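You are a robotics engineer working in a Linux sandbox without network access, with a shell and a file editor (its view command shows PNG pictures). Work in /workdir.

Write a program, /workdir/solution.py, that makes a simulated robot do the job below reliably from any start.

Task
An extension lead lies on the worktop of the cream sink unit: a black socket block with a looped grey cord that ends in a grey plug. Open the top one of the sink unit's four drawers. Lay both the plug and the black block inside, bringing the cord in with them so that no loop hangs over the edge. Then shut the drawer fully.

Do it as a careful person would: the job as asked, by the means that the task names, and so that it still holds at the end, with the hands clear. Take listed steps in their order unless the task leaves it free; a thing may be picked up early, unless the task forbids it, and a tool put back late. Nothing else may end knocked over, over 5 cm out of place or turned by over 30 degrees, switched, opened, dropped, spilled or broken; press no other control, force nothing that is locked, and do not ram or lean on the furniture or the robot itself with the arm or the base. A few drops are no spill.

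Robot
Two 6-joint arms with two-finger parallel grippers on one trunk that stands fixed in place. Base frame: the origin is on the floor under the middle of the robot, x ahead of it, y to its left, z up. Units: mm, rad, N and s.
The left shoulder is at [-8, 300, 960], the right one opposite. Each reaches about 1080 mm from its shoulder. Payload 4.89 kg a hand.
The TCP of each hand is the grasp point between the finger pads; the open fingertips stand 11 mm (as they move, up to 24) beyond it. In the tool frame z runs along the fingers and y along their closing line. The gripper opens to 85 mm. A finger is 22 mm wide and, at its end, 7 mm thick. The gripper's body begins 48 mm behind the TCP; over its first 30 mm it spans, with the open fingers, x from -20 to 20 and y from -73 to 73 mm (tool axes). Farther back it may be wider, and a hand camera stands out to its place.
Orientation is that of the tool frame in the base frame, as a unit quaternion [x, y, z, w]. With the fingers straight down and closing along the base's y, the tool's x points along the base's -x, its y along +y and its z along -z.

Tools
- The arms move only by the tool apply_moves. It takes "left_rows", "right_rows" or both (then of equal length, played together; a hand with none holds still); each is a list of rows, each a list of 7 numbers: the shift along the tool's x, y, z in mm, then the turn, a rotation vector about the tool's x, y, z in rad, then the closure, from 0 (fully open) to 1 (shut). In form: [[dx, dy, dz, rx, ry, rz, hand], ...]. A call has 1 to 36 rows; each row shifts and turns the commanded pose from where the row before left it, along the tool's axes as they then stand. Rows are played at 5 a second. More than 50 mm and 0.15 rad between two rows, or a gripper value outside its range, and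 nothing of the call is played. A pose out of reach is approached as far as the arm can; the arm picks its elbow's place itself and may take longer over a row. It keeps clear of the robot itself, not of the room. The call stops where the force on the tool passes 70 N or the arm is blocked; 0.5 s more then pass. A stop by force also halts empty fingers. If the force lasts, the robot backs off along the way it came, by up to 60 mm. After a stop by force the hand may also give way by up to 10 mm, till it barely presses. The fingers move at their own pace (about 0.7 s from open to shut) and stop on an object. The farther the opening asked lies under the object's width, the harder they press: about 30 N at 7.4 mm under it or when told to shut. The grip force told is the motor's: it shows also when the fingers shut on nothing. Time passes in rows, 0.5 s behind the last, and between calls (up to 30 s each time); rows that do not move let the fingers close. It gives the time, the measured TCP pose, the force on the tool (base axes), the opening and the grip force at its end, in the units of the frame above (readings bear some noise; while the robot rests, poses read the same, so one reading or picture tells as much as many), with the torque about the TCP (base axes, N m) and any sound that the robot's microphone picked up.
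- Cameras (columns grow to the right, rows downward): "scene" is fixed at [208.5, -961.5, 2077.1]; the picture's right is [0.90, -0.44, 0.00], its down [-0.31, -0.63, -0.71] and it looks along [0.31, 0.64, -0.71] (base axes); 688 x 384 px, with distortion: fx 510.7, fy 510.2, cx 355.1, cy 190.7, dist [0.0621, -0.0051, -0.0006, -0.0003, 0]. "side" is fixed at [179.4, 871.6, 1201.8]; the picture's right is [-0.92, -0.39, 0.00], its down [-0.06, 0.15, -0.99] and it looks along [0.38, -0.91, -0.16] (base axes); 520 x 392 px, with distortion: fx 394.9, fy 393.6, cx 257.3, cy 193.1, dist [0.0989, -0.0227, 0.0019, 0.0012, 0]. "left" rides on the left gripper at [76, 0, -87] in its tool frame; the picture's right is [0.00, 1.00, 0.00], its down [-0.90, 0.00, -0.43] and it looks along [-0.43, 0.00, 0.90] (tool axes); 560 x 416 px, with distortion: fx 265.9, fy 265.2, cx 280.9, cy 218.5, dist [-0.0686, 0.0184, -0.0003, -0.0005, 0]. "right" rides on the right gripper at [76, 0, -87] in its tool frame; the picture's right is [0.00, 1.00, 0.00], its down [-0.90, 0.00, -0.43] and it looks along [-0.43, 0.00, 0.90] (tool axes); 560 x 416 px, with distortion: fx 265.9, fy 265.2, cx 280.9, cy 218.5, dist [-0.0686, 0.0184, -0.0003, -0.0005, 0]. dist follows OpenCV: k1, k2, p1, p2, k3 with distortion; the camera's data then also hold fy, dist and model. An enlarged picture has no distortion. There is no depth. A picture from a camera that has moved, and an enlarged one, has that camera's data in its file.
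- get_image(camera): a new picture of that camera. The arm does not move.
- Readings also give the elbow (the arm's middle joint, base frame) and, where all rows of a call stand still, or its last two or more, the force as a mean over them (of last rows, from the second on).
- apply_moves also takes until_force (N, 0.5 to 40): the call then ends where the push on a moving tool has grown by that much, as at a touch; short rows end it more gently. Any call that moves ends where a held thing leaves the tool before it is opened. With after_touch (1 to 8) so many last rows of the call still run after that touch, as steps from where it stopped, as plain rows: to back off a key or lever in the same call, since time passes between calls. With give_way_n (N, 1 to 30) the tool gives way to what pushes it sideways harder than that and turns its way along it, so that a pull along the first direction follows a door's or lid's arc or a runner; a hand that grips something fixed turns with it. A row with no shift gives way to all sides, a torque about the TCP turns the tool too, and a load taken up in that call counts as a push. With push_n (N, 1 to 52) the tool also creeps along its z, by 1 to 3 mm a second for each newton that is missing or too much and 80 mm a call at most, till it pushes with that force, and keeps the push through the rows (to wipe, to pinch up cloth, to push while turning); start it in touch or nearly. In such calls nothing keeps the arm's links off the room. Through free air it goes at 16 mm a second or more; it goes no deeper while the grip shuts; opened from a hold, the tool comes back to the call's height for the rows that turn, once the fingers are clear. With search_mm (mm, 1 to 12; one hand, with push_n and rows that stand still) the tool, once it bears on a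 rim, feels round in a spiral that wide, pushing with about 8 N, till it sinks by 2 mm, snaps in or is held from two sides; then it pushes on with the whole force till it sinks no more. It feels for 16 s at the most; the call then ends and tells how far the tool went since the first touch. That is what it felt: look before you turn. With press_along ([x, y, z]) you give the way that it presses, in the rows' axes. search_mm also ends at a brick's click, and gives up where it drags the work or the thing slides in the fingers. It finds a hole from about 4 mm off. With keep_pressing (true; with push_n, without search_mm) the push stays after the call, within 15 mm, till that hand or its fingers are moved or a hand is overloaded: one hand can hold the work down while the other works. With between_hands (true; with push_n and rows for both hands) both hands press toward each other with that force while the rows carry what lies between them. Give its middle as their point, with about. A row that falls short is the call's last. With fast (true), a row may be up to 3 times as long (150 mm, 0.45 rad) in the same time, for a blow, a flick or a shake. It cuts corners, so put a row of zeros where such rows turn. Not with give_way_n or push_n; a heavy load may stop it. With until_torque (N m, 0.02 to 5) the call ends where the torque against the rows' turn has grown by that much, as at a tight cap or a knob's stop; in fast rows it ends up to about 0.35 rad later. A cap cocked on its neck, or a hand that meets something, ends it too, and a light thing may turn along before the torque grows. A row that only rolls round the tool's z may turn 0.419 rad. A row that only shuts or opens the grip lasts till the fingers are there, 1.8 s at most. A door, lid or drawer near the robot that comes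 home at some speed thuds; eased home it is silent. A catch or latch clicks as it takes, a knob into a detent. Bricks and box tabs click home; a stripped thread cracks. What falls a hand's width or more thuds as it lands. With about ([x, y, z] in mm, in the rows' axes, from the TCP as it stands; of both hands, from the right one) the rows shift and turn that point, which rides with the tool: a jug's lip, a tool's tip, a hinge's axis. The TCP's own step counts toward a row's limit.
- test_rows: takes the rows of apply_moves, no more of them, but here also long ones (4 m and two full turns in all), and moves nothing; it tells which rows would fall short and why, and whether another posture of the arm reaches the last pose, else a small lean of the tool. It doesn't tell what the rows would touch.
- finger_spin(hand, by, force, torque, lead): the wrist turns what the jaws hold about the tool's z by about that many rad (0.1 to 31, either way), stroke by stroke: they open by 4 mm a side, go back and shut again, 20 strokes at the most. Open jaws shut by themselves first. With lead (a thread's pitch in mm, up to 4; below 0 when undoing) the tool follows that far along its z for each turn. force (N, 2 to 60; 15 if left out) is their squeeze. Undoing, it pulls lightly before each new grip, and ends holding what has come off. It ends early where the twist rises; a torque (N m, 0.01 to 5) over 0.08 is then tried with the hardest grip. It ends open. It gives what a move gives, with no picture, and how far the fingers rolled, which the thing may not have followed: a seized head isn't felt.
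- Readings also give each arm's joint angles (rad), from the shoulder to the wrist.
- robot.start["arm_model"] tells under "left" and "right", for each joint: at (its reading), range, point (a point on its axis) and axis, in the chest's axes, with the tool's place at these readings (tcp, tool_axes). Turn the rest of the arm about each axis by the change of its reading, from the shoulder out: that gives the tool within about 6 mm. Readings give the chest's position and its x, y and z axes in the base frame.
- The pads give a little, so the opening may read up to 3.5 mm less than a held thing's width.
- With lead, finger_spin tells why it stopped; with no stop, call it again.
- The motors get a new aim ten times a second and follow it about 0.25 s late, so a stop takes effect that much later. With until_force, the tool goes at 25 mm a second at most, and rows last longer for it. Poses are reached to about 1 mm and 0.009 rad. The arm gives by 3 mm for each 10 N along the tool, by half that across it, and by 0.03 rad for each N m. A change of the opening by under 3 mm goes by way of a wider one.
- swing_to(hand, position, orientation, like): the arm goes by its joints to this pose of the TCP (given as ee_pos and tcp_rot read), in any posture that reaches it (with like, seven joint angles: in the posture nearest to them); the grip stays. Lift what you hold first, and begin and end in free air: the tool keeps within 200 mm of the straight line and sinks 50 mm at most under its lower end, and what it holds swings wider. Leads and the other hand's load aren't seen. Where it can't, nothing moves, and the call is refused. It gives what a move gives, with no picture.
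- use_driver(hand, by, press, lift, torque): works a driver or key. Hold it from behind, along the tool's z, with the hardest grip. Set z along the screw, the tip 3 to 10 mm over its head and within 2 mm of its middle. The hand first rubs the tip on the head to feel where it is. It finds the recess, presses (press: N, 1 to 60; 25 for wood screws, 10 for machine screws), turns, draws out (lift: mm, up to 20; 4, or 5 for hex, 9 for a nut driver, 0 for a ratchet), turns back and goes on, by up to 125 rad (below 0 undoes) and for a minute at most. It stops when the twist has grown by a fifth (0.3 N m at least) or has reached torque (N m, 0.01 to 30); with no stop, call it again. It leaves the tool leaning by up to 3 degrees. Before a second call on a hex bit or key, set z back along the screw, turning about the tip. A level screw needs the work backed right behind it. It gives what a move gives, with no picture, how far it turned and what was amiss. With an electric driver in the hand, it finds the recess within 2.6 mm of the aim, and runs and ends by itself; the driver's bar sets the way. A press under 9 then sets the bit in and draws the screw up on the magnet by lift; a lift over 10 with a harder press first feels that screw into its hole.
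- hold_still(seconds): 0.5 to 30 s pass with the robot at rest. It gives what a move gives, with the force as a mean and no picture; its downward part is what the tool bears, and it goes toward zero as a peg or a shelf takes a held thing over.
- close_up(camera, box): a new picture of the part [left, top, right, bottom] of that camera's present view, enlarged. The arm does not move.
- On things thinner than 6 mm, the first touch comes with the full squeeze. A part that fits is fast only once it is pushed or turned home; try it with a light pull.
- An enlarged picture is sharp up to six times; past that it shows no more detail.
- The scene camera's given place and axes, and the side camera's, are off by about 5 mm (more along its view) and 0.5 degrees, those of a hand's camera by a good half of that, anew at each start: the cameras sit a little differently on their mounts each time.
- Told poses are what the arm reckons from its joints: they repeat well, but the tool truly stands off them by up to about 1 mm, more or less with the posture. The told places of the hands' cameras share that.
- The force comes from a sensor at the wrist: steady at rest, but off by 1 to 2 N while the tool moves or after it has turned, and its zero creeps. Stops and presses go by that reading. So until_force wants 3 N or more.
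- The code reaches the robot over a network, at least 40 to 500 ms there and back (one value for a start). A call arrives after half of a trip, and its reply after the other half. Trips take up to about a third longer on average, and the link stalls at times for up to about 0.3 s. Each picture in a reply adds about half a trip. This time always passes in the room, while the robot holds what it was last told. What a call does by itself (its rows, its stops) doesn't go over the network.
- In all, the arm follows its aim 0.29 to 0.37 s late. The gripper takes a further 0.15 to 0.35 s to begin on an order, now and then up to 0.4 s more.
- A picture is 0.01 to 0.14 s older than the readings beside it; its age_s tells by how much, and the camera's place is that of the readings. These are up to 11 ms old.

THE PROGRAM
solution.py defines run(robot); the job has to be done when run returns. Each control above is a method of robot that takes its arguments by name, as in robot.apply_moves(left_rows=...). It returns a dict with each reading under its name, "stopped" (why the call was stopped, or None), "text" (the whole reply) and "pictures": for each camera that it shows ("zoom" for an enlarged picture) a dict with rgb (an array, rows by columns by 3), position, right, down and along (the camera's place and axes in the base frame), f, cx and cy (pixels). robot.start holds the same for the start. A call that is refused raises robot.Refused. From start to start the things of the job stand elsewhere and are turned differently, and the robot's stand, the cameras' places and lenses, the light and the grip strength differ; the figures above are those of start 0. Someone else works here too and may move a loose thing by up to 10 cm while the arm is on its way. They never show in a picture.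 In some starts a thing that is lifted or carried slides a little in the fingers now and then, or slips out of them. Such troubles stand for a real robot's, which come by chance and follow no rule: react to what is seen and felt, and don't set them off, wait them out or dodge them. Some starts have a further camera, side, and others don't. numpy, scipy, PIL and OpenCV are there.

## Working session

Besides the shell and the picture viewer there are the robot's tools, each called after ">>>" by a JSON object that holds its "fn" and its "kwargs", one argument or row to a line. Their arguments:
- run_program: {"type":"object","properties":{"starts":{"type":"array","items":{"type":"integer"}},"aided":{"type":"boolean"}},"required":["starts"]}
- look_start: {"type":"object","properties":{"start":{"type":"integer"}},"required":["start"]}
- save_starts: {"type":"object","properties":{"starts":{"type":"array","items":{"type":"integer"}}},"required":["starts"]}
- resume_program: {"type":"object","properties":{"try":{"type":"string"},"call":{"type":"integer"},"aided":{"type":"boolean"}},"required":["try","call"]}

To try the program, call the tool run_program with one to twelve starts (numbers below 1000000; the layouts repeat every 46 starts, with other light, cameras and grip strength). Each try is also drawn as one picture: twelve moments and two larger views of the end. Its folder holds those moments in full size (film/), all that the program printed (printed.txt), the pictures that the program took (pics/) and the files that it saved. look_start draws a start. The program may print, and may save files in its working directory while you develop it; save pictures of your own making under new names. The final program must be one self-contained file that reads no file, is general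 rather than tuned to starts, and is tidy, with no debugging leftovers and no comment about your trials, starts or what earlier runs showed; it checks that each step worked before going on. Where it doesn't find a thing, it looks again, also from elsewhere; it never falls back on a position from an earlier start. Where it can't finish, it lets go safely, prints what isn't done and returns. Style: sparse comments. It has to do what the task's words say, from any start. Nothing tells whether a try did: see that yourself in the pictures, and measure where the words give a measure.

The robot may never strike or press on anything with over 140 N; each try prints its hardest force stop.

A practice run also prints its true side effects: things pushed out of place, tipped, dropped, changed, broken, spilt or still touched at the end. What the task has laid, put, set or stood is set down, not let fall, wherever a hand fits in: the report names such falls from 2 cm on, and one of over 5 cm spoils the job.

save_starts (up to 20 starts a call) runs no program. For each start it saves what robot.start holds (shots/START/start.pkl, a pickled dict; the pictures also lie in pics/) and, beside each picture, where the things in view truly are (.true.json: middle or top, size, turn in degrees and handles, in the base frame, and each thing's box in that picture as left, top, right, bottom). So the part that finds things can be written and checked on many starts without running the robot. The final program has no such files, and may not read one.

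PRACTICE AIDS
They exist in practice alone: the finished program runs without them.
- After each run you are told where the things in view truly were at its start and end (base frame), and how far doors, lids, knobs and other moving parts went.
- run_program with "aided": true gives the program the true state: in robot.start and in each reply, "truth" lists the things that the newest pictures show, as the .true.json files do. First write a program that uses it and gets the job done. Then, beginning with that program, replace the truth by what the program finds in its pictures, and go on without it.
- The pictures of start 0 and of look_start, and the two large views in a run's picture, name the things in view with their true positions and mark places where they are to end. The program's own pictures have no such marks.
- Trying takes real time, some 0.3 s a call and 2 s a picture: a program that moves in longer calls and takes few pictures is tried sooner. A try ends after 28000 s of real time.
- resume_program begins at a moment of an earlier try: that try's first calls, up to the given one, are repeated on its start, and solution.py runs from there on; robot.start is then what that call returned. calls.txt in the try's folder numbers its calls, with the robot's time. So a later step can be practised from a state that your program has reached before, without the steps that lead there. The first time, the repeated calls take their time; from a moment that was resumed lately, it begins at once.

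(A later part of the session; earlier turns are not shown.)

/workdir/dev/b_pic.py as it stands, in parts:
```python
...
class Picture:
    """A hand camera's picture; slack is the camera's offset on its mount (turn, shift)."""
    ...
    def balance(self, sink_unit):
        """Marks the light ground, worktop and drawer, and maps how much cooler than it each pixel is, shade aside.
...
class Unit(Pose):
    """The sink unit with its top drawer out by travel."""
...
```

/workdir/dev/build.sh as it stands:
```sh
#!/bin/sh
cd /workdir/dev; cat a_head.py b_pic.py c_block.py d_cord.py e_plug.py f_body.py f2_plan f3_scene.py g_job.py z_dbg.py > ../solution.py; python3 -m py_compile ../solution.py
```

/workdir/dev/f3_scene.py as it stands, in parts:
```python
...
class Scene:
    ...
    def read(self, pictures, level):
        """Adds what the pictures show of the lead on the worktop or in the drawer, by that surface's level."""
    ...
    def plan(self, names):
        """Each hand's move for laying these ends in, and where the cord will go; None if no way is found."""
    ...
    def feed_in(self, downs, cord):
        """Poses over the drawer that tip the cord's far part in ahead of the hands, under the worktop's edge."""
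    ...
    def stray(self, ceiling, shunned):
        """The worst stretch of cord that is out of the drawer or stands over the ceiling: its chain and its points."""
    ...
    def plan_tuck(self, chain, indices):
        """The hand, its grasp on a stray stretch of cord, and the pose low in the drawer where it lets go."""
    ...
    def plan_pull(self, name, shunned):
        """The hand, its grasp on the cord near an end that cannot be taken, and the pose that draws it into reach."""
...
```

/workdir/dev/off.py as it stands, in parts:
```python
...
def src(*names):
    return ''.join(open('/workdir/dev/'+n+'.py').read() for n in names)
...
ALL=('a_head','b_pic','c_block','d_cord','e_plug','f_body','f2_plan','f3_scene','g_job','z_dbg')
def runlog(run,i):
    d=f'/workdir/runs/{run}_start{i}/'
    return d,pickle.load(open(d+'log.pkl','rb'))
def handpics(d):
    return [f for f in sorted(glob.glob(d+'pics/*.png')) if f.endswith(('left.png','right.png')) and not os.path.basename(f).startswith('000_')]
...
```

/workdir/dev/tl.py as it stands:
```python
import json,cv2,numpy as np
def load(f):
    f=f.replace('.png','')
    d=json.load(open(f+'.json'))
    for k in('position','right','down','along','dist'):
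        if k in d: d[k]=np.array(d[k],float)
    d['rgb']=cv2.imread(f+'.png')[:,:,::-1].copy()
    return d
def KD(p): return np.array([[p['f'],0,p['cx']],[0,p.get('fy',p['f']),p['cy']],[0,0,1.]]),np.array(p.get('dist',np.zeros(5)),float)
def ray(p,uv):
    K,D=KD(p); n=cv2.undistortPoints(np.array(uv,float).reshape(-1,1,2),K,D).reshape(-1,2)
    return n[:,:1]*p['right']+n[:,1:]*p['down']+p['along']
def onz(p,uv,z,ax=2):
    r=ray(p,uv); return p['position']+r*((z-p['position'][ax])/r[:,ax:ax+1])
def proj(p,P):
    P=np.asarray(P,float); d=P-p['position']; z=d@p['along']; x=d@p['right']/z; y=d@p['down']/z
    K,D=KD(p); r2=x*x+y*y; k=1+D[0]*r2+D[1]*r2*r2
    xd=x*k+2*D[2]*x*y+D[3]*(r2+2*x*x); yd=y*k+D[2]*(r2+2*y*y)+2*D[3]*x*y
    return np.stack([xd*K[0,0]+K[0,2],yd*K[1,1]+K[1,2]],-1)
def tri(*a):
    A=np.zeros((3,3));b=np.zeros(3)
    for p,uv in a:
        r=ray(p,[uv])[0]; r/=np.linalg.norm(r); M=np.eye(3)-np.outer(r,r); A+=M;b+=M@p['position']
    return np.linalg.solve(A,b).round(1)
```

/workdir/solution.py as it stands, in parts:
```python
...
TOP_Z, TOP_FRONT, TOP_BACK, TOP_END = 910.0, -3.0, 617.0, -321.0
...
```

```bash
cd /workdir; cat dev/g_job.py dev/z_dbg.py
```

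```text
# ---------------------------------------------------------------- the job

class Trouble(Exception):
    pass


# Camera places and targets (u, v, z) for the left and the right hand.
TOP_VIEWS = [(((-90, 440, 1370), (220, 280, 910)), ((-90, 30, 1370), (220, 30, 910))),
             (((-20, 150, 1370), (260, 170, 910)), ((-20, -250, 1340), (220, -120, 910))),
             (((170, 300, 1330), (290, 200, 910)), ((170, -90, 1330), (290, -30, 910)))]
WIDE_VIEWS = [(((60, 620, 1380), (300, 480, 910)), ((-60, -420, 1300), (200, -260, 910))),
              (((200, 460, 1380), (320, 480, 910)), ((200, -330, 1300), (300, -240, 910))),
              (((-40, 300, 1250), (280, 330, 910)), ((-40, -110, 1250), (280, -110, 910)))]


def drawer_views(front):
    middle = front / 2
    return [(((20, 330, 1200), (middle, 110, 800)), ((20, -90, 1230), (middle, -60, 800))),
            (((middle - 40, 120, 1230), (middle - 10, 80, 800)), ((middle - 40, -300, 1200), (middle - 10, -100, 800))),
            (((front - 40, 240, 1170), (middle + 60, 90, 800)), ((front - 40, -140, 1170), (middle + 60, -60, 800)))]


class Job:
    def __init__(self, robot):
        self.body = Body(robot)
        self.unit = self.scene = None
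        self.uncalibrated = []
        self.shunned = NOWHERE

    # ------------------------------------------------------------ looking

    def calibrate(self, pictures):
        self.unit, self.body.slack, share = fit_unit(pictures, self.unit, self.body.slack)
        return share

    def find_unit(self):
        self.body.closure = {hand: 0.0 for hand in HANDS}
        for x, yaw, lean in ((520, 0, 8), (480, 25, 20), (480, -25, 20)):
            axes = turn(UP, yaw) @ turn((0, 1, 0), -lean) @ DOWN
            self.body.travel({hand: Pose(np.array([x, -230, 1330]) * MIRROR[hand], axes) for hand in HANDS})
            self.uncalibrated += [self.body.picture(hand) for hand in HANDS]
            self.unit = search_unit(self.uncalibrated)
            if self.calibrate(self.uncalibrated) > 0.75:
                return
        raise Trouble("the sink unit was not found")

    def pictures_from(self, stops):
        pictures = []
        for poses in stops:
            self.body.closure.update({hand: 0.0 for hand in poses})
            self.body.travel(poses)
            pictures += [self.body.picture(hand) for hand in poses]
        if self.uncalibrated:
            self.calibrate(self.uncalibrated + pictures)
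            self.uncalibrated = []
        for picture in pictures:
            picture.correct(self.body.slack[picture.hand])
            picture.balance(self.unit)
        return pictures

    def look(self, drawer_first):
        """Looks for the lead, in more and more places until both ends are found."""
        rounds = [(TOP_VIEWS, TOP_Z), (drawer_views(self.unit.front), FLOOR_Z)][::-1 if drawer_first else 1]
        scene = None
        for views, level in rounds + [(WIDE_VIEWS, TOP_Z)]:
            pictures = self.pictures_from({hand: view_pose(hand, *self.unit.to_base(view), self.unit.u)
                                           for hand, view in zip(HANDS, pair)} for pair in views)
            scene = self.scene = scene or Scene(self.unit, self.scene.others if self.scene else cKDTree(NOWHERE))
            scene.read(pictures, level)
            note("look", self, level=level, sure=scene.sure, at=[self.unit.from_base(t.place) if t else None for t in scene.ends.values()], cord=len(scene.cord) * 8, top=scene.cord[:, 2].max(), _pics=[p.n for p in pictures])
            if all(scene.ends.values()) and (level == TOP_Z or scene.cord[:, 2].max() < TOP_Z):
                break

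    # ------------------------------------------------------------ the drawer

    def handle_pose(self, travel):
        lean = np.interp(travel, (40, 150, 300), (70, 40, 32))
        return Pose(self.unit.to_base((-travel, 0, HANDLE_Z)),
                    self.unit.axes @ turn((0, 1, 0), -lean) @ DOWN @ turn(UP, 90))

    def widest_travel(self):
        for travel in np.arange(FULL_TRAVEL - 12, 0, -5):
            corners = self.unit.to_base([(-travel, 0, 0), (PANEL_U[0] - travel, 298, 0), (PANEL_U[0] - travel, -298, 0)])
            if corners[0, 0] > PLATFORM_X + 45 and corners[1:, 0].min() > PLATFORM_X + 25:
                return travel
        return 0.0

    def handle_hand(self):
        """The hand whose arm stays farthest from its limits along the drawer's way."""
        def ease(hand):
            poses = [self.handle_pose(out).backed(back) for out in np.linspace(0, self.widest_travel(), 12) for back in (0, 70)]
            arms = [posture(hand, pose) for pose in poses]
            spans = [np.linalg.norm(arm[1][2] - SHOULDER * MIRROR[hand]) if arm else 0 for arm in arms]
            return sum(map(bool, arms)), min(min(spans) - 230, 800 - max(spans))

        return max(HANDS, key=ease)

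    def take_handle(self, hand):
        """Grips the handle, feeling for it a little nearer and farther if the fingers come up empty."""
        body, guess = self.body, self.unit.travel
        body.closure[hand] = closure_for(38)
        body.travel({hand: Pose(self.handle_pose(max(guess, 170)).place + 220 * UP, self.handle_pose(150).axes)})
        for off in (0, -14, 14):
            grasp = self.handle_pose(max(guess + off, 0))
            body.go(hand, grasp.backed(70), grasp.backed(35))
            body.go(hand, grasp, until_force=10)
            body.grip({hand: 0})
            if 7 < body.gap(hand) < 17:
                return
            body.grip({hand: 38})
        self.leave_handle(hand)
        raise Trouble("the drawer's handle could not be gripped")

    def slide(self, hand, goal, **options):
        start = self.unit.travel
        stops = np.linspace(start, goal, int(abs(goal - start) / 25) + 2)[1:]
        free = self.body.go(hand, *map(self.handle_pose, stops), **options)
        self.unit.travel = -self.unit.from_base(self.body.pose(hand).place)[0]
        return free and self.body.gap(hand) > 7

    def leave_handle(self, hand):
        self.body.grip({hand: 38})
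        clear = self.body.pose(hand).backed(60)
        self.body.go(hand, clear, Pose(clear.place + 250 * UP, self.handle_pose(300).axes))

    def open_drawer(self):
        goal, hand = self.widest_travel(), self.handle_hand()
        for _ in range(3):
            self.take_handle(hand)
            done = self.slide(hand, goal, step=27)
            self.leave_handle(hand)
            note("opened", self, travel=self.unit.travel, hand=hand)
            if done:
                return
        if self.unit.travel < 250:
            raise Trouble("the drawer did not open")

    def shut_drawer(self):
        """Eases the drawer home and feels where its front ends up; tells whether it is shut."""
        body, hand = self.body, self.handle_hand()
        body.park(HANDS[hand == "left"])
        self.take_handle(hand)
        if self.slide(hand, 12, step=26, until_force=22):
            body.grip({hand: 22})
            body.go(hand, self.handle_pose(-FRONT_TOUCH - 8), step=3, until_force=14)
            self.unit.travel = FRONT_TOUCH - self.unit.from_base(body.pose(hand).place)[0]
        note("shut", self, travel=self.unit.travel, force=body.now[hand + "_contact_force"])
        self.leave_handle(hand)
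        return self.unit.travel < 4.5

    # ------------------------------------------------------------ taking and letting go

    def over(self, hand, pose):
        inward = unit((SHOULDER * MIRROR[hand] - pose.place) * [1, 1, 0])
        pose = pose.backed(HOVER)
        return in_reach(hand, pose.shifted(60 * inward + UP * max(130, 1130 - pose.place[2])))

    def holds(self, hand, grasp):
        return self.body.gap(hand) > 0.4 * grasp.width

    def withdraw(self, gaps):
        """Opens hands to these gaps and lifts them clear."""
        self.body.grip(gaps)
        ways = {hand: self.scene.way_out(hand, self.body.pose(hand), gap) for hand, gap in gaps.items()}
        self.body.follow({hand: [pose, in_reach(hand, pose.shifted(UP * max(1130 - pose.place[2], 0)))]
                          for hand, pose in ways.items()}, step=25)

    def take(self, grasps):
        """Closes hands that hover over their grasps; withdraws them all unless each holds what it should."""
        body, there = self.body, True
        body.closure.update({hand: closure_for(grasp.gap) for hand, grasp in grasps.items()})
        body.follow({hand: [grasp.pose.backed(HOVER - 15), grasp.pose.backed(55)] for hand, grasp in grasps.items()}, step=25)
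        for hand, grasp in grasps.items():
            body.go(hand, grasp.pose.backed(-grasp.deeper), step=5, until_force=5)
            there = there and grasp.pose.from_base(body.pose(hand).place)[2] > -7
        if there:
            body.grip({hand: 0 for hand in grasps})
        note("take", self, there=there, short=[g.pose.from_base(body.pose(h).place)[2] for h, g in grasps.items()], want=[g.width for g in grasps.values()])
        if there and all(self.holds(hand, grasp) and abs(body.gap(hand) - grasp.width) < 14 for hand, grasp in grasps.items()):
            return True
        self.withdraw({hand: grasp.gap for hand, grasp in grasps.items()})
        return False

    def lower(self, hand, pose, beyond):
        """Lowers what a hand holds until it rests, at most by beyond under the pose."""
        for force in (3, 6):
            if self.body.go(hand, pose.shifted(10 * UP), step=5, until_force=force):
                self.body.go(hand, pose.shifted(-beyond * UP), step=1.6, until_force=3)
            if self.body.pose(hand).place[2] < pose.place[2] + 12:
                break
        note("down", self, hand=hand, z=self.body.pose(hand).place[2] - pose.place[2])

    # ------------------------------------------------------------ the plug and the block

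    def close_look(self, moves):
        """Brings the hands over their grasps and looks again; tells whether the ends lie as they were seen."""
        scene = self.scene
        self.body.park(*(hand for hand in HANDS if hand not in moves))
        pictures = self.pictures_from([{hand: self.over(hand, move.grasp.pose) for hand, move in moves.items()},
                                       {hand: move.grasp.pose.backed(HOVER) for hand, move in moves.items()}])
        same = True
        for name, grasp, _ in moves.values():
            old = scene.ends[name]
            u, v, z = self.unit.from_base(old.place)
            if name == "block":
                new, sure = find_block(pictures, self.unit, self.unit.grid((u - 150, u + 150), (v - 150, v + 150), TOP_Z + 23, 5.0))
                if new and np.linalg.norm(new.place - old.place) < 20:
                    new, sure = max((fit_block(pictures + scene.pictures, self.unit, block, (6, 4, 4)) for block in (old, new)),
                                    key=lambda fit: fit[1])
                alike = new and np.linalg.norm(old.turn_to(new)) < 0.17
            else:
                new, sure = scene.plug_in(pictures, TOP_Z, lambda points: np.linalg.norm(points - old.place, axis=-1) < 150)
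                alike = abs(wrapped(azimuth(new.axes[:, 0]) - azimuth(old.axes[:, 0]))) < 35
            note("close", self, name=name, sure=sure, shift=new and new.place - old.place, turn=new and np.degrees(old.turn_to(new)))
            if sure < 0.3 or np.linalg.norm(new.place - old.place) > 25:
                scene.ends[name], same = None, False
                continue
            spin = wrapped(azimuth(new.axes[:, 0]) - azimuth(old.axes[:, 0])) * (name == "block")
            grasp.pose = grasp.pose.turned(UP, spin, old.place).shifted((new.place - old.place) * [1, 1, name == "block"])
            scene.ends[name], same = new, same and alike
        return same

    def carry(self, moves, cord):
        """Carries the held ends into the drawer, or back where one slips over the worktop, and sets them down."""
        body, scene = self.body, self.scene
        downs = {hand: move.down for hand, move in moves.items()}
        starts = {hand: body.pose(hand) for hand in moves}
        stages = [{hand: in_reach(hand, pose.shifted(40 * UP)) for hand, pose in starts.items()},
                  *scene.feed_in(downs, cord), {hand: pose.shifted(30 * UP) for hand, pose in downs.items()}]
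        done, held = 0, list(moves)
        while done < len(stages) and held:
            step = 25 if 0 < done < len(stages) - 1 else 12
            free = body.travel({hand: stages[done][hand] for hand in held}, step=step)
            lost = [hand for hand in held if not self.holds(hand, moves[hand].grasp)]
            held = [hand for hand in held if hand not in lost]
            note("stage", self, done=done, lost=lost, pic=done in (0, 1, 2) or bool(lost))
            done += free
            if downs is not starts and (any(self.unit.from_base(body.pose(hand).place)[0] > TOP_FRONT + 20 for hand in lost)
                                        or not (free or lost)):
                stages, downs, done = stages[:max(done, 1)][::-1], starts, 0
            elif not (free or lost):
                break
            if lost:
                self.withdraw({hand: moves[hand].grasp.gap for hand in lost})
        for hand in held:
            on_switch = moves[hand].name == "block" and scene.ends["block"].axes[2, 2] < -0.85
            self.lower(hand, downs[hand], -1 if on_switch else 14)
        if held:
            self.withdraw({hand: moves[hand].grasp.let_go for hand in held})

    def lay_in(self, names):
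        """Tries to lay these ends in the drawer; tells whether there was a way to try."""
        plan = self.scene.plan(names)
        for last in (False, True) if plan else ():
            moves, cord = plan
            if self.close_look(moves) or last and all(self.scene.ends[name] for name in names):
                if self.take({hand: move.grasp for hand, move in moves.items()}):
                    self.carry(moves, cord)
                return True
            self.body.travel({hand: self.over(hand, move.grasp.pose) for hand, move in moves.items()})
            plan = self.scene.plan(names)
            if not plan:
                return True
        return False

    # ------------------------------------------------------------ the cord

    def move_cord(self, hand, grasp, down):
        body = self.body
        body.park(HANDS[hand == "left"])
        body.closure[hand] = closure_for(grasp.gap)
        body.travel({hand: self.over(hand, grasp.pose)})
        body.travel({hand: grasp.pose.backed(HOVER)})
        note("cord", self, hand=hand, at=self.unit.from_base(grasp.pose.place), to=self.unit.from_base(down.place), cost=grasp.cost)
        if not self.take({hand: grasp}):
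            self.shunned = np.vstack([self.shunned, grasp.pose.to_base((0, 0, 15))])
            return
        start = body.pose(hand)
        for rise in range(8, 200, 12):
            way = [start.shifted(rise * UP), down.shifted(UP * max(start.place[2] + rise - down.place[2], 0))]
            if all(self.scene.fits(hand, way[0].toward(way[1], share).shifted(-8 * UP), CORD_WIDTH) for share in np.linspace(0.1, 1, 10)):
                break
        if body.go(hand, *way, step=15, until_force=25):
            body.go(hand, down, step=15, until_force=10)
        note("moved", self, pic=True, off=body.pose(hand).place - down.place)
        self.withdraw({hand: grasp.let_go})

    def bring_in(self, names):
        if self.lay_in(names):
            return
        for name in sorted(names, key=lambda name: any(self.scene.grasps_of(hand, name) for hand in HANDS)):
            pull = self.scene.plan_pull(name, self.shunned)
            if pull:
                return self.move_cord(*pull)
        raise Trouble("no hand can get at the " + " and the ".join(names))

    def run(self):
        self.find_unit()
        self.open_drawer()
        flattened = 0
        for turn_number in range(14):
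            self.look(drawer_first=turn_number > 0)
            outside = [name for name in self.scene.ends if not self.scene.is_in(name)]
            if outside:
                self.bring_in(outside)
                continue
            stray = self.scene.stray(ROOF_Z - 12 if flattened < 3 else np.inf, self.shunned)
            tuck = stray and self.scene.plan_tuck(*stray)
            if tuck:
                flattened += self.scene.beyond_walls(stray[0][stray[1]]).max() <= 0
                self.move_cord(*tuck)
            elif self.shut_drawer():
                return self.body.park(*HANDS)
            else:
                self.open_drawer()
                flattened, self.shunned = 0, NOWHERE
        raise Trouble("the lead is not all inside, and the drawer is not shut")


def run(robot):
    try:
        Job(robot).run()
    except Trouble as trouble:
        print("Not done:", trouble)


import pickle as _pickle, time as _time
np.set_printoptions(precision=1, suppress=True, linewidth=200)
_LOG = []
_T0 = _time.time()
_JOB = []
def _fmt(v):
    if isinstance(v, (float, np.floating)): return '%.2f' % v if abs(v) < 10 else '%.0f' % v
    if isinstance(v, np.ndarray): return '[' + ' '.join('%.0f' % k for k in v.ravel()) + ']'
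    if isinstance(v, Pose): return _fmt(v.place)
    if isinstance(v, (list, tuple)): return '(' + ' '.join(map(_fmt, v)) + ')'
    if isinstance(v, dict): return ' '.join(k[0] + _fmt(x) for k, x in v.items())
    return str(v)
def _say(*a):
    with open('log.txt', 'a') as f: print(*a, file=f)
def note(what, job, pic=False, **kw):
    if not _JOB:
        if VERBOSE: print(what, *[k + '=' + _fmt(v) for k, v in kw.items() if k[0] != '_'])
        return
    job = _JOB[0]; b = job.body; s = job.scene
    T = {t['name']: t for t in b.now.get('truth') or []}
    extra = ''
    if what in ('look', 'opened', 'shut'):
        extra = 'TRUE ' + ' '.join([_fmt(job.unit.from_base(T[k]['centre'])) for k in ('extension block', 'extension plug') if k in T and what == 'look']
            + ['top%d' % T[k]['top_z'] for k in ('extension lead',) if k in T and what == 'look'] + ['out%.1f' % T[k]['now'] for k in ('top sink unit drawer',) if k in T])
    _say('%3.0f' % b.now['t'], what, *[k + '=' + _fmt(v) for k, v in kw.items() if k[0] != '_'], 'gaps %.0f %.0f' % (b.gap('left'), b.gap('right')), extra)
    def plain(v):
        if isinstance(v, Pose): return ('pose', v.place, v.axes)
        if isinstance(v, dict): return {k: plain(x) for k, x in v.items()}
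        if isinstance(v, (list, tuple)): return [plain(x) for x in v]
        return v if isinstance(v, (np.ndarray, float, int, str, np.floating)) else None
    _LOG.append(dict(what=what, t=b.now['t'], unit=(job.unit.pose, job.unit.travel), slack=dict(b.slack), ends=s and plain(s.ends), others=s and s.others.data,
                     chains=s and s.chains, kw=plain(kw), hands={h: plain(b.pose(h)) for h in HANDS}, truth=b.now.get('truth'), npic=len(_PICS),
                     pics=kw.get('_pics')))
    _pickle.dump(_LOG, open('log.pkl', 'wb'))
    if pic and PICS:
        b.robot.get_image(camera='scene')
_init = Job.__init__
def _known(self, robot):
    _init(self, robot); _JOB.append(self)
Job.__init__ = _known
_PICS = []
_picture = Body.picture
def _numbered(self, hand):
    p = _picture(self, hand); p.n = len(_PICS); _PICS.append(hand)
    np.save('free%03d.npy' % p.n, np.packbits(p.free))
    return p
Body.picture = _numbered
_play = Body.play
def _told(self, rows, **options):
    ok = _play(self, rows, **options)
    if not ok and not ('as was asked' in self.now['stopped'] and options.get('until_force', 0) < 7):
        _say('   stopped:', self.now['stopped'][:110], _fmt({h: (np.array(self.now[h + '_contact_force']), _JOB[0].unit.from_base(self.pose(h).place)) for h in rows}))
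    return ok
Body.play = _told
VERBOSE = True
PICS = True
```

```bash
cd /workdir; sed -i 's/f2_plan f3_scene.py/f2_plan.py f3_scene.py/' dev/build.sh; sh dev/build.sh; wc solution.py; cat dev/c_block.py dev/d_cord.py dev/e_plug.py; cat dev/off.py
```

```text
 1653  9996 84961 solution.py


# ---------------------------------------------------------------- the block

def rounded(x0, x1, half_width, radius, heights):
    a = np.radians(np.arange(0, 360, 15) + 7.5)
    x = np.where(np.cos(a) > 0, x1 - radius, x0 + radius) + radius * np.cos(a)
    y = np.sign(np.sin(a)) * (half_width - radius) + radius * np.sin(a)
    return np.vstack([np.column_stack([x, y, np.full_like(x, z)]) for z in heights])


BLOCK_SHAPE = np.vstack([rounded(-66.3, 66.3, 35, 18.5, (-19, 1.5)), rounded(-59, 59, 28, 12, (-23,)),
                         rounded(-60.5, 30, 20, 20, (21.5,)), rounded(32, 60, 18, 6, (22,)),
                         rounded(35, 57, 10, 2, (29.5,))])


class Block(Pose):
    """x runs to the cord's end of the block and z out of its sockets."""

    def moved(self, step):
        return Block(self.place + step[:3], Rotation.from_rotvec(step[3:]).as_matrix() @ self.axes)

    def gap_to(self, points):
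        return np.linalg.norm(np.maximum(np.abs(self.from_base(points)) - [67.5, 36, 23], 0), axis=-1)

    def outline(self, picture, count=64):
        """Points of the shape on its outline in the picture, their pixels and the outward normals."""
        px = picture.project(self.to_base(BLOCK_SHAPE))
        hull = cv2.convexHull(px.astype(np.float32), returnPoints=False)[:, 0]
        hull = np.append(hull, hull[0])
        run = np.r_[0, np.cumsum(np.linalg.norm(np.diff(px[hull], axis=0), axis=1))]
        at = np.linspace(0, run[-1], count, endpoint=False)
        points = np.column_stack([np.interp(at, run, BLOCK_SHAPE[hull, k]) for k in range(3)])
        px = picture.project(self.to_base(points))
        normals = (np.roll(px, -1, 0) - np.roll(px, 1, 0))[:, ::-1] * [1, -1]
        return points, px, normals / (np.linalg.norm(normals, axis=1, keepdims=True) + 1e-9)


def block_edges(pictures, sink_unit, block, reach):
    """Where each picture shows the block's outline, and how many points of it were in view."""
    matches, expected = [], 0
    for picture in pictures:
        if picture.depth(block.place) < 90:
            continue
        points, px, normals = block.outline(picture)
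        scale = picture.focal[0] / picture.depth(block.place)
        offset, rise = picture.edge_near(px, normals, int(np.ceil(reach * scale)))
        found = px + offset[:, None] * normals
        shown = picture.shows(px, 6) & picture.shows(px + 6 * normals) & ~sink_unit.hides(picture, block.to_base(points) + 8 * UP)
        good = shown & (rise > 0.08) & (sample(picture.grey, found - 3 * normals) < 0.45)
        expected += shown.sum()
        matches.append((picture, points[good], found[good], normals[good] / scale))
    return matches, expected


def fit_block(pictures, sink_unit, block, reaches):
    """Refines the block's pose; also gives the share of its outline that the pictures bear out."""
    def gaps(pose):
        return np.concatenate([((picture.project(pose.to_base(points)) - found) * normals).sum(1)
                               for picture, points, found, normals in matches] + [[]])

    size = np.diag([1, 1, 1, 0.02, 0.02, 0.02])
    for reach in reaches:
        matches, expected = block_edges(pictures, sink_unit, block, reach)
        for _ in range(3):
            now = gaps(block)
            slopes = np.column_stack([gaps(block.moved(0.1 * step)) - now for step in size]) / 0.1
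            weighted = slopes.T / (1 + (4 * now / reach) ** 2)
            block = block.moved(size @ np.linalg.solve(weighted @ slopes + np.eye(6), -weighted @ now))
    return block, np.sum(1 / (1 + (gaps(block) / 1.2) ** 2)) / max(expected, 40)


def carve(pictures, sink_unit, points, image_of):
    """For each picture its values at these points; NaN where it, or all the others, cannot see them."""
    values = []
    for picture in pictures:
        px = picture.project(points)
        shown = picture.shows(px) & (picture.depth(points) > 60) & ~sink_unit.hides(picture, points)
        values.append(np.where(shown, sample(image_of(picture), px), np.nan))
    return np.where(np.isfinite(values).sum(0) < 2, np.nan, values)


def place_block(pictures, sink_unit, place, yaw):
    """The best fit of the block from all the ways that it may lie at about this place and heading."""
    def rated(block, fit):
        lowest = block.to_base(BLOCK_SHAPE)[:, 2].min() - (place[2] - 23)
        return block, fit * np.interp(lowest, (-15, -3, 12, 40), (0.5, 1, 1, 0.6))

    tries = [Block(place + UP * lift, turn(UP, yaw + end) @ turn((1, 0, 0), roll)) for end in (0, 180)
             for roll, lift in ((0, 0), (180, 8), (130, 12), (-130, 12), (75, 15), (-75, 15))]
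    for reaches, keep in (((16, 10, 6), 5), ((6, 4, 4), 1)):
        fits = sorted((rated(*fit_block(pictures, sink_unit, block, reaches)) for block in tries), key=lambda fit: -fit[1])
        tries = [block for block, _ in fits[:keep]]
    return fits[0]


def find_block(pictures, sink_unit, plane):
    """The block, looked for near a level grid of points 5 mm apart, and how well it fits."""
    brightest = np.fmax.reduce(carve(pictures, sink_unit, plane, lambda picture: picture.grey))
    dark = np.nan_to_num(np.clip((0.45 - brightest) / 0.2, 0, 1)).astype(np.float32)
    best = None, 0.0
    for _ in range(3):
        mass = cv2.GaussianBlur(dark, (0, 0), 5, borderType=cv2.BORDER_CONSTANT)
        if mass.max() < 0.15 or best[1] > 0.55:
            break
        place = plane[np.unravel_index(np.argmax(mass), mass.shape)]
        for _ in range(3):
            near = np.linalg.norm(plane - place, axis=2) < 85
            weights = (dark * near).ravel() + 1e-9
            place = np.average(plane.reshape(-1, 3), 0, weights)
        along = np.linalg.eigh(np.cov(plane.reshape(-1, 3)[:, :2].T, aweights=weights))[1][:, 1]
        best = max(best, place_block(pictures, sink_unit, place, azimuth(along)), key=lambda fit: fit[1])
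        dark[near] = 0
    return best


# ---------------------------------------------------------------- the cord

def shifted(image, by):
    matrix = np.array([[1, 0, by[0]], [0, 1, by[1]]], float)
    return cv2.warpAffine(image, matrix, image.shape[1::-1], flags=cv2.INTER_LINEAR | cv2.WARP_INVERSE_MAP,
                          borderMode=cv2.BORDER_REPLICATE)


def on_furniture(picture, sink_unit, px, across):
    """Which of these line pixels lie along a straight edge of the unit."""
    found = np.zeros(len(px), bool)
    for a, b, radius in sink_unit.edges():
        points = sink_unit.to_base(np.linspace(a, b, int(np.linalg.norm(np.subtract(a, b)) / 3) + 2))
        line = picture.project(points)
        ways = np.gradient(line, axis=0)
        shown = picture.inside(line, -20) & (picture.depth(points) > 60) & ~sink_unit.hides(picture, points + 8 * UP)
        if shown.any():
            gap, k = cKDTree(line[shown]).query(px)
            ways = ways[shown][k] / (np.linalg.norm(ways[shown][k], axis=1, keepdims=True) + 1e-9)
            found |= ((gap < 2 + radius * picture.focal[0] / picture.depth(points[shown][k]))
                      & (np.abs((ways * across).sum(1)) < 0.17))
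    return found


def find_lines(picture, sink_unit):
    """Middle pixels of thin grey lines, and maps of the distance to them and of their angle."""
    y, x = np.mgrid[-9:10, -9:10]
    both = np.dstack([np.clip(picture.tint, -0.3, 2.5), picture.log])
    strength, angle = np.zeros_like(picture.log), np.zeros_like(picture.log)
    for a in np.arange(12) * np.pi / 12:
        across = np.array([-np.sin(a), np.cos(a)])
        kernel = np.exp(-((x * np.cos(a) + y * np.sin(a)) / 3.5) ** 2 / 2 - (x * across[0] + y * across[1]) ** 2 / 1.5)
        smooth = cv2.filter2D(both, -1, kernel / kernel.sum())
        for half in (3.5, 5.5, 8.5):
            core = (smooth + shifted(smooth, across * half * 0.25) + shifted(smooth, -across * half * 0.25)) / 3
            one, other = shifted(smooth, across * half), shifted(smooth, -across * half)
            above, below = core - np.maximum(one, other), np.minimum(one, other) - core
            value = (np.maximum(above[..., 0], 0.7 * below[..., 0] * (core[..., 0] > 0.7)).clip(0) * (core[..., 0] < 1.7)
                     + below[..., 1].clip(0, 0.2) * np.interp(core[..., 0], (0.05, 0.25, 1.0, 1.4), (0, 1, 1, 0)))
            angle[value > strength] = a
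            strength = np.maximum(strength, value, dtype=np.float32)
    doubled = cv2.GaussianBlur(strength[..., None] ** 2 * np.dstack([np.cos(2 * angle), np.sin(2 * angle)]), (0, 0), 2)
    angle = np.arctan2(doubled[..., 1], doubled[..., 0]) / 2
    strength = cv2.GaussianBlur(strength, (0, 0), 1.0)
    strength -= cv2.medianBlur((255 * strength.clip(0, 1)).astype(np.uint8), 25) * (1.3 / 255)
    px = np.argwhere((strength > 0.09) & (picture.free > 0))[:, ::-1]
    across = np.column_stack([-np.sin(angle[px[:, 1], px[:, 0]]), np.cos(angle[px[:, 1], px[:, 0]])])
    peak = np.all([sample(strength, px) >= sample(strength, px + k * across) for k in (-2, -1, 1, 2)], 0)
    px, across = px[peak], across[peak]
    px = px[~on_furniture(picture, sink_unit, px, across)]
    middles = np.zeros(strength.shape, np.uint8)
    middles[px[:, 1], px[:, 0]] = 1
    count, labels = cv2.connectedComponents(cv2.dilate(middles, np.ones((2, 2))))
    middles &= ndimage.sum(strength * middles, labels, np.arange(count))[labels] > 3.5
    return np.argwhere(middles)[:, ::-1].astype(float), cv2.distanceTransform(1 - middles, cv2.DIST_L2, 5), doubled


def line_planes(picture, doubled, px):
    """Normals of the planes through the camera that hold the picture's lines at these pixels."""
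    value = sample(doubled, px)
    angle = np.arctan2(value[:, 1], value[:, 0]) / 2
    normals = np.cross(picture.rays(px), picture.rays(px + np.column_stack([np.cos(angle), np.sin(angle)])))
    return normals / np.linalg.norm(normals, axis=1, keepdims=True)


def find_cord(pictures, sink_unit, heights, allowed):
    """Points on thin lines that the pictures agree on, and the lines' directions there."""
    lines = [find_lines(picture, sink_unit) for picture in pictures]
    found = []
    for index, own in enumerate(pictures):
        starts = lines[index][0][::2]
        if not len(starts):
            continue
        points = np.stack([own.at_height(starts, z) for z in heights], 1).reshape(-1, 3)
        ray = np.repeat(np.arange(len(starts)), len(heights))
        keep = allowed(points)
        points, ray = points[keep], ray[keep]
        if not len(points):
            continue
        pixels = [picture.project(points) for picture in pictures]
        shown = np.array([picture.shows(px) for picture, px in zip(pictures, pixels)])
        near = shown * np.array([np.exp(-(sample(line[1], px) * picture.depth(points) / picture.focal[0] / 5) ** 2)
                                 for picture, px, line in zip(pictures, pixels, lines)])
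        keep = near.sum(0) > 2.2
        if not keep.any():
            continue
        points, ray = points[keep], ray[keep]
        shown = shown[:, keep] & ~np.array([sink_unit.hides(picture, points) for picture in pictures])
        near = near[:, keep] * shown * shown[index]
        planes = np.array([line_planes(picture, line[2], np.clip(px[keep], -50, 700))
                           for picture, px, line in zip(pictures, pixels, lines)])
        ways = np.linalg.eigh(np.einsum("vn,vni,vnj->nij", near, planes, planes))[1][..., 0]
        votes = (near * np.exp(-(np.einsum("vni,ni->vn", planes, ways) / 0.2) ** 2)).sum(0)
        score = votes - 0.5 * shown.sum(0)
        order = np.lexsort((-score, ray))
        best = order[np.r_[True, np.diff(ray[order]) > 0]]
        best = best[(score[best] > 0) & (votes[best] > 2.2)]
        found.append(np.column_stack([points[best], ways[best], np.full(len(best), index)]))
    found = np.vstack(found + [np.zeros((0, 7))])
    near = cKDTree(found[:, :3]).query_ball_point(found[:, :3], 6.0)
    found = found[np.array([len(set(found[others, 6])) >= 3 for others in near], bool)]
    return chain_up(found[:, :3], found[:, 3:6])


def chain_up(points, ways, step=8.0):
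    """Follows the points along their directions; gives the longer runs as rows of evenly spaced points."""
    if not len(points):
        return []
    tree, unused = cKDTree(points), np.ones(len(points), bool)
    chains = []
    for seed in np.argsort(-tree.query_ball_point(points, 8.0, return_length=True)):
        if not unused[seed]:
            continue
        halves, hits = [], 0
        for way in (ways[seed], -ways[seed]):
            place, half, missed = points[seed], [], 0
            while missed <= 2:
                ahead = place + way * step
                near = np.array(tree.query_ball_point(ahead, 7.0 + missed), int)
                near = near[unused[near] & (np.abs(ways[near] @ way) > 0.7)]
                missed = missed + 1 if len(near) < 3 else 0
                if not missed:
                    own = unit(np.sign(ways[near] @ way) @ ways[near])
                    aside = points[near].mean(0) - ahead
                    ahead = ahead + aside - own * np.dot(aside, own)
                    unused[near[(points[near] - ahead) @ own < 0]] = False
                    way, hits = unit(own + 0.5 * unit(ahead - place)), hits + 1
                place = ahead
                half.append(place)
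            halves.append(half[:-missed])
        unused[seed] = False
        chain = np.array(halves[0][::-1] + [points[seed]] + halves[1])
        if hits >= max(4, 0.6 * len(chain)):
            unused[np.concatenate(tree.query_ball_point(chain, 6.0)).astype(int)] = False
            chains.append(ndimage.gaussian_filter1d(chain, 0.7, axis=0, mode="nearest"))
    return chains


def attached(chains, ends, reach=90.0):
    """The chains that hang together with the lead's ends, with gaps up to reach, and all the long ones."""
    kept, rest = [chain for chain in chains if len(chain) > 15], [chain for chain in chains if len(chain) <= 15]
    while rest:
        tree = cKDTree(np.vstack([*ends, *(chain[[0, -1]] for chain in kept)]))
        near = [tree.query(chain[[0, -1]])[0].min() < reach for chain in rest]
        if not any(near):
            break
        kept += [chain for chain, close in zip(rest, near) if close]
        rest = [chain for chain, close in zip(rest, near) if not close]
    return kept


# ---------------------------------------------------------------- the plug

PLUG_RADIUS = 17.0
BLOB_RADII = np.array([5.0, 7.0, 10.0, 14.0, 20.0, 28.0])


def blob_maps(picture):
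    """For each of BLOB_RADII, how much a grey patch of that radius stands out on the ground around each pixel."""
    grey = np.where(picture.tint > 4, 0, np.maximum(picture.tint, -0.6 * picture.tint - 0.5).clip(0, 1.6))
    out = np.hypot(*np.mgrid[-12:13, -12:13])
    maps = []
    for radius in BLOB_RADII:
        small, known = (cv2.resize(image.astype(np.float32), None, fx=5 / radius, fy=5 / radius,
                                   interpolation=cv2.INTER_AREA) for image in (grey, picture.ground))
        thick = cv2.morphologyEx(small, cv2.MORPH_OPEN, cv2.getStructuringElement(cv2.MORPH_ELLIPSE, (5, 5)))

        def mean_in(image, kernel, least):
            total, area = (cv2.filter2D(k, -1, kernel / kernel.sum(), borderType=cv2.BORDER_CONSTANT)
                           for k in (image * known, known))
            return total / np.maximum(area, least)

        value = mean_in((small + 2 * thick) / 3, out <= 4, 0.6) - 1.3 * mean_in(thick, (out > 8) & (out <= 12), 0.2)
        maps.append(cv2.resize(value, (picture.width, picture.height)))
    return maps


def find_plug(pictures, sink_unit, heights, allowed):
    """The plug, with x the way that the cord leaves it, and how well the pictures agree on it."""
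    maps = [blob_maps(picture) for picture in pictures]

    def score(points):
        total, count = 0.0, 0
        for picture, own in zip(pictures, maps):
            px, depth = picture.project(points), np.maximum(picture.depth(points), 1)
            shown = picture.shows(px, 6) & (depth > 60) & ~sink_unit.hides(picture, points)
            size = np.abs(np.log(PLUG_RADIUS * picture.focal[0] / depth / BLOB_RADII[:, None])).argmin(0)
            total, count = total + shown * np.choose(size, [sample(one, px) for one in own]).clip(0, 1), count + shown
        return total / np.maximum(count + 0.5, 3) * allowed(points)

    rays = [np.zeros((1, 3))]
    for picture, own in zip(pictures, maps):
        best = np.max(own, 0) * picture.free
        px = np.argwhere((best == cv2.dilate(best, np.ones((15, 15)))) & (best > 0.35))[:, ::-1]
        rays += [picture.at_height(px, z) for z in heights if len(px)]
    rays = np.vstack(rays)
    place = rays[np.argmax(score(rays))]
    for _ in range(2):
        around = place + np.mgrid[-12:13:3, -12:13:3, -18:19:3].reshape(3, -1).T
        values = score(around)
        place = np.average(around, 0, np.maximum(values - 0.85 * values.max(), 1e-9))
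    return Pose(place, turn(UP, cord_exit(pictures, place))), values.max()


def cord_exit(pictures, place):
    ways = np.array([(turn(UP, a) @ turn((0, 1, 0), dip))[:, 0] for a in range(0, 360, 10) for dip in (-10, 5, 20, 35)])
    spokes = place + ways[:, None] * np.array([[25], [30], [35], [40]])
    votes = 0
    for picture in pictures:
        px = picture.project(spokes)
        clear = np.linalg.norm(np.cross(spokes - place, unit(place - picture.place)), axis=-1) > 25
        ground = picture.shows(px) & (sample(picture.ground, px) > 0)
        if ground.any():
            tint = sample(picture.tint, px)
            votes = votes + clear * ground * ((tint - np.median(tint[ground])).clip(0, 0.6) - 0.15)
    votes = np.broadcast_to(votes, spokes.shape[:2]).sum(1).reshape(36, -1).max(1)
    return 10 * np.argmax(ndimage.gaussian_filter1d(votes, 0.8, mode="wrap"))
import glob,json,time,sys,pickle,os
import tl
from ortho import survey,unitframe,mont
def src(*names):
    return ''.join(open('/workdir/dev/'+n+'.py').read() for n in names)
import numpy as np
def block_truth(T):
    B=T['extension block']; S=T.get('extension block switch'); c=np.array(B['centre'])
    if not S: return c,None
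    x=np.array(S['axis']); x/=np.linalg.norm(x); d=np.array(S['pivot'])-c; z=d-x*(d@x); z/=np.linalg.norm(z)
    return c,np.c_[x,np.cross(z,x),z]
def grid(U,ur,vr,z,cell=5.):
    u,v=np.meshgrid(np.arange(*ur,cell),np.arange(*vr,cell),indexing='ij')
    return U.to_base(np.stack([u,v,np.full_like(u,z)],-1))
import cv2
def hcol(z,lo,hi):
    return cv2.applyColorMap(np.clip((np.asarray(z)-lo)/(hi-lo)*255,0,255).astype(np.uint8)[:,None],cv2.COLORMAP_JET)[:,0,::-1].tolist()
def topview(U,pts,lo,hi,ur=(-60,640),vr=(-380,700),res=2.5,bg=None):
    im=np.full((int((ur[1]-ur[0])/res),int((vr[1]-vr[0])/res),3),40,np.uint8) if bg is None else bg
    q=U.from_base(pts)
    if len(q):
        for p,c in zip(q,hcol(q[:,2],lo,hi)): cv2.circle(im,(int((vr[1]-p[1])/res),int((ur[1]-p[0])/res)),1,c,-1)
    return im
def chainview(U,chains,lo,hi,ur=(-60,640),vr=(-380,700),res=2.5,bg=None):
    im=np.full((int((ur[1]-ur[0])/res),int((vr[1]-vr[0])/res),3),40,np.uint8) if bg is None else bg
    for ch in chains:
        q=U.from_base(ch); px=[(int((vr[1]-p[1])/res),int((ur[1]-p[0])/res)) for p in q]
        for a,b,c in zip(px,px[1:],hcol(q[:,2],lo,hi)): cv2.line(im,a,b,c,2)
        for e in (px[0],px[-1]): cv2.circle(im,e,2,(255,255,255),-1)
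    return im
ALL=('a_head','b_pic','c_block','d_cord','e_plug','f_body','f2_plan','f3_scene','g_job','z_dbg')
def runlog(run,i):
    d=f'/workdir/runs/{run}_start{i}/'
    return d,pickle.load(open(d+'log.pkl','rb'))
def handpics(d):
    return [f for f in sorted(glob.glob(d+'pics/*.png')) if f.endswith(('left.png','right.png')) and not os.path.basename(f).startswith('000_')]
def logpics(Picture,d,e,idx=None):
    F=handpics(d); out=[]
    for n in (e['pics'] if idx is None else idx):
        h='left' if F[n].endswith('left.png') else 'right'
        p=Picture(tl.load(F[n]),h,e['slack'][h]); p.n=n
        p.free=np.unpackbits(np.load(d+'free%03d.npy'%n))[:p.free.size].reshape(p.free.shape)
        out.append(p)
    return out
```

```bash
cd /workdir/dev; cat > t30.py <<'E'
from off import *
exec(src(*ALL[:-1]))
def note(what,job,**kw): print(what,{k:(np.round(v,2) if isinstance(v,(float,np.ndarray)) else v) for k,v in kw.items()})
np.set_printoptions(precision=1,suppress=True,linewidth=200)
for i in map(int,sys.argv[1:]):
    d,L=runlog('011',i)
    print([ (e['what'],e.get('pics')) for e in L])
    e=[e for e in L if e.get('pics')][0]
    U=Unit(*e['unit'][0],e['unit'][1])
    F=handpics(d); P=[]
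    for n in e['pics']:
        h='left' if F[n].endswith('left.png') else 'right'
        p=Picture(tl.load(F[n]),h,e['slack'][h]); p.balance(U); P.append(p)
    t=time.time(); S=Scene(U,cKDTree(NOWHERE)); S.read(P,TOP_Z); print('read',time.time()-t,S.sure,len(S.cord)*8)
    t=time.time(); plan=S.plan(['block','plug']); print('plan',time.time()-t)
    if plan:
        t=time.time(); S.feed_in({h:m.down for h,m in plan[0].items()},plan[1]); print('feed',time.time()-t)
    t=time.time(); print(S.plan(['block']) is not None,S.plan(['plug']) is not None,time.time()-t)
    t=time.time(); print(S.plan_pull('block',NOWHERE),time.time()-t)
    t=time.time(); st=S.stray(860,NOWHERE); print(st and S.plan_tuck(*st),time.time()-t)
E
python3 t30.py 0 3
```

```text
[('opened', []), ('survey', [2, 3, 4, 5, 6, 7]), ('plan', [2, 3, 4, 5, 6, 7]), ('close', [2, 3, 4, 5, 6, 7]), ('take', [2, 3, 4, 5, 6, 7]), ('take', [2, 3, 4, 5, 6, 7]), ('feed', [2, 3, 4, 5, 6, 7]), ('lifted', [2, 3, 4, 5, 6, 7]), ('stage', [2, 3, 4, 5, 6, 7]), ('stage', [2, 3, 4, 5, 6, 7]), ('stage', [2, 3, 4, 5, 6, 7]), ('stage', [2, 3, 4, 5, 6, 7]), ('down', [2, 3, 4, 5, 6, 7]), ('down', [2, 3, 4, 5, 6, 7]), ('laid', [12, 13, 14, 15, 16, 17])]
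read 6.458109617233276 {'block': np.float64(0.5706769277497781), 'plug': np.float64(0.5947851644158114)} 928
plan {'cost': np.float64(inf), 'moves': None}
plan 1.0200791358947754
plan {'cost': np.float64(4.91), 'moves': [('left', 'block', np.float64(1.9054989587733386), 72, np.float64(25.117223941939418), array([-147.6,  166.6,  807.9]))]}
plan {'cost': np.float64(inf), 'moves': None}
True False 1.7782151699066162
('left', <__main__.Grasp object at 0x7f9765f2d4d0>, <__main__.Pose object at 0x7f9765ebfef0>) 0.7798621654510498
('left', <__main__.Grasp object at 0x7f9765f15c50>, <__main__.Pose object at 0x7f97635414f0>) 1.123603343963623
[('opened', []), ('survey', [2, 3, 4, 5, 6, 7]), ('plan', [2, 3, 4, 5, 6, 7]), ('close', [2, 3, 4, 5, 6, 7]), ('take', [2, 3, 4, 5, 6, 7]), ('take', [2, 3, 4, 5, 6, 7]), ('feed', [2, 3, 4, 5, 6, 7]), ('lifted', [2, 3, 4, 5, 6, 7]), ('stage', [2, 3, 4, 5, 6, 7]), ('stage', [2, 3, 4, 5, 6, 7]), ('stage', [2, 3, 4, 5, 6, 7]), ('stage', [2, 3, 4, 5, 6, 7]), ('down', [2, 3, 4, 5, 6, 7]), ('down', [2, 3, 4, 5, 6, 7]), ('laid', [12, 13, 14, 15, 16, 17])]
read 6.304840564727783 {'block': np.float64(0.6982491972041395), 'plug': np.float64(0.8041345073044478)} 1088
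plan {'cost': np.float64(5.71), 'moves': [('left', 'block', np.float64(1.0066743350883143), 72, np.float64(0.1668583772071835), array([-136.3,  180. ,  793.7])), ('right', 'plug', np.float64(0.0), 40, np.float64(0.0), array([ -70.3, -194.2,  794.4]))]}
plan 1.264474868774414
feed {'length': np.float64(146.84), 'room': np.float64(90.33), 'rise': 70, 'back': np.float64(38.75), 'first': np.float64(15.0), 'second': np.float64(9.0)}
feed 0.013496875762939453
plan {'cost': np.float64(3.52), 'moves': [('left', 'block', np.float64(0.7866743350883143), 72, np.float64(0.1668583772071835), array([-136.4,  150. ,  788.7]))]}
plan {'cost': np.float64(1.49), 'moves': [('right', 'plug', np.float64(0.0), 40, np.float64(0.0), array([-121.3, -165. ,  794.4]))]}
True True 1.3551912307739258
('left', <__main__.Grasp object at 0x7f97660d93d0>, <__main__.Pose object at 0x7f9765f01430>) 0.6434595584869385
('left', <__main__.Grasp object at 0x7f9765e98cd0>, <__main__.Pose object at 0x7f976345d730>) 0.983677864074707
```

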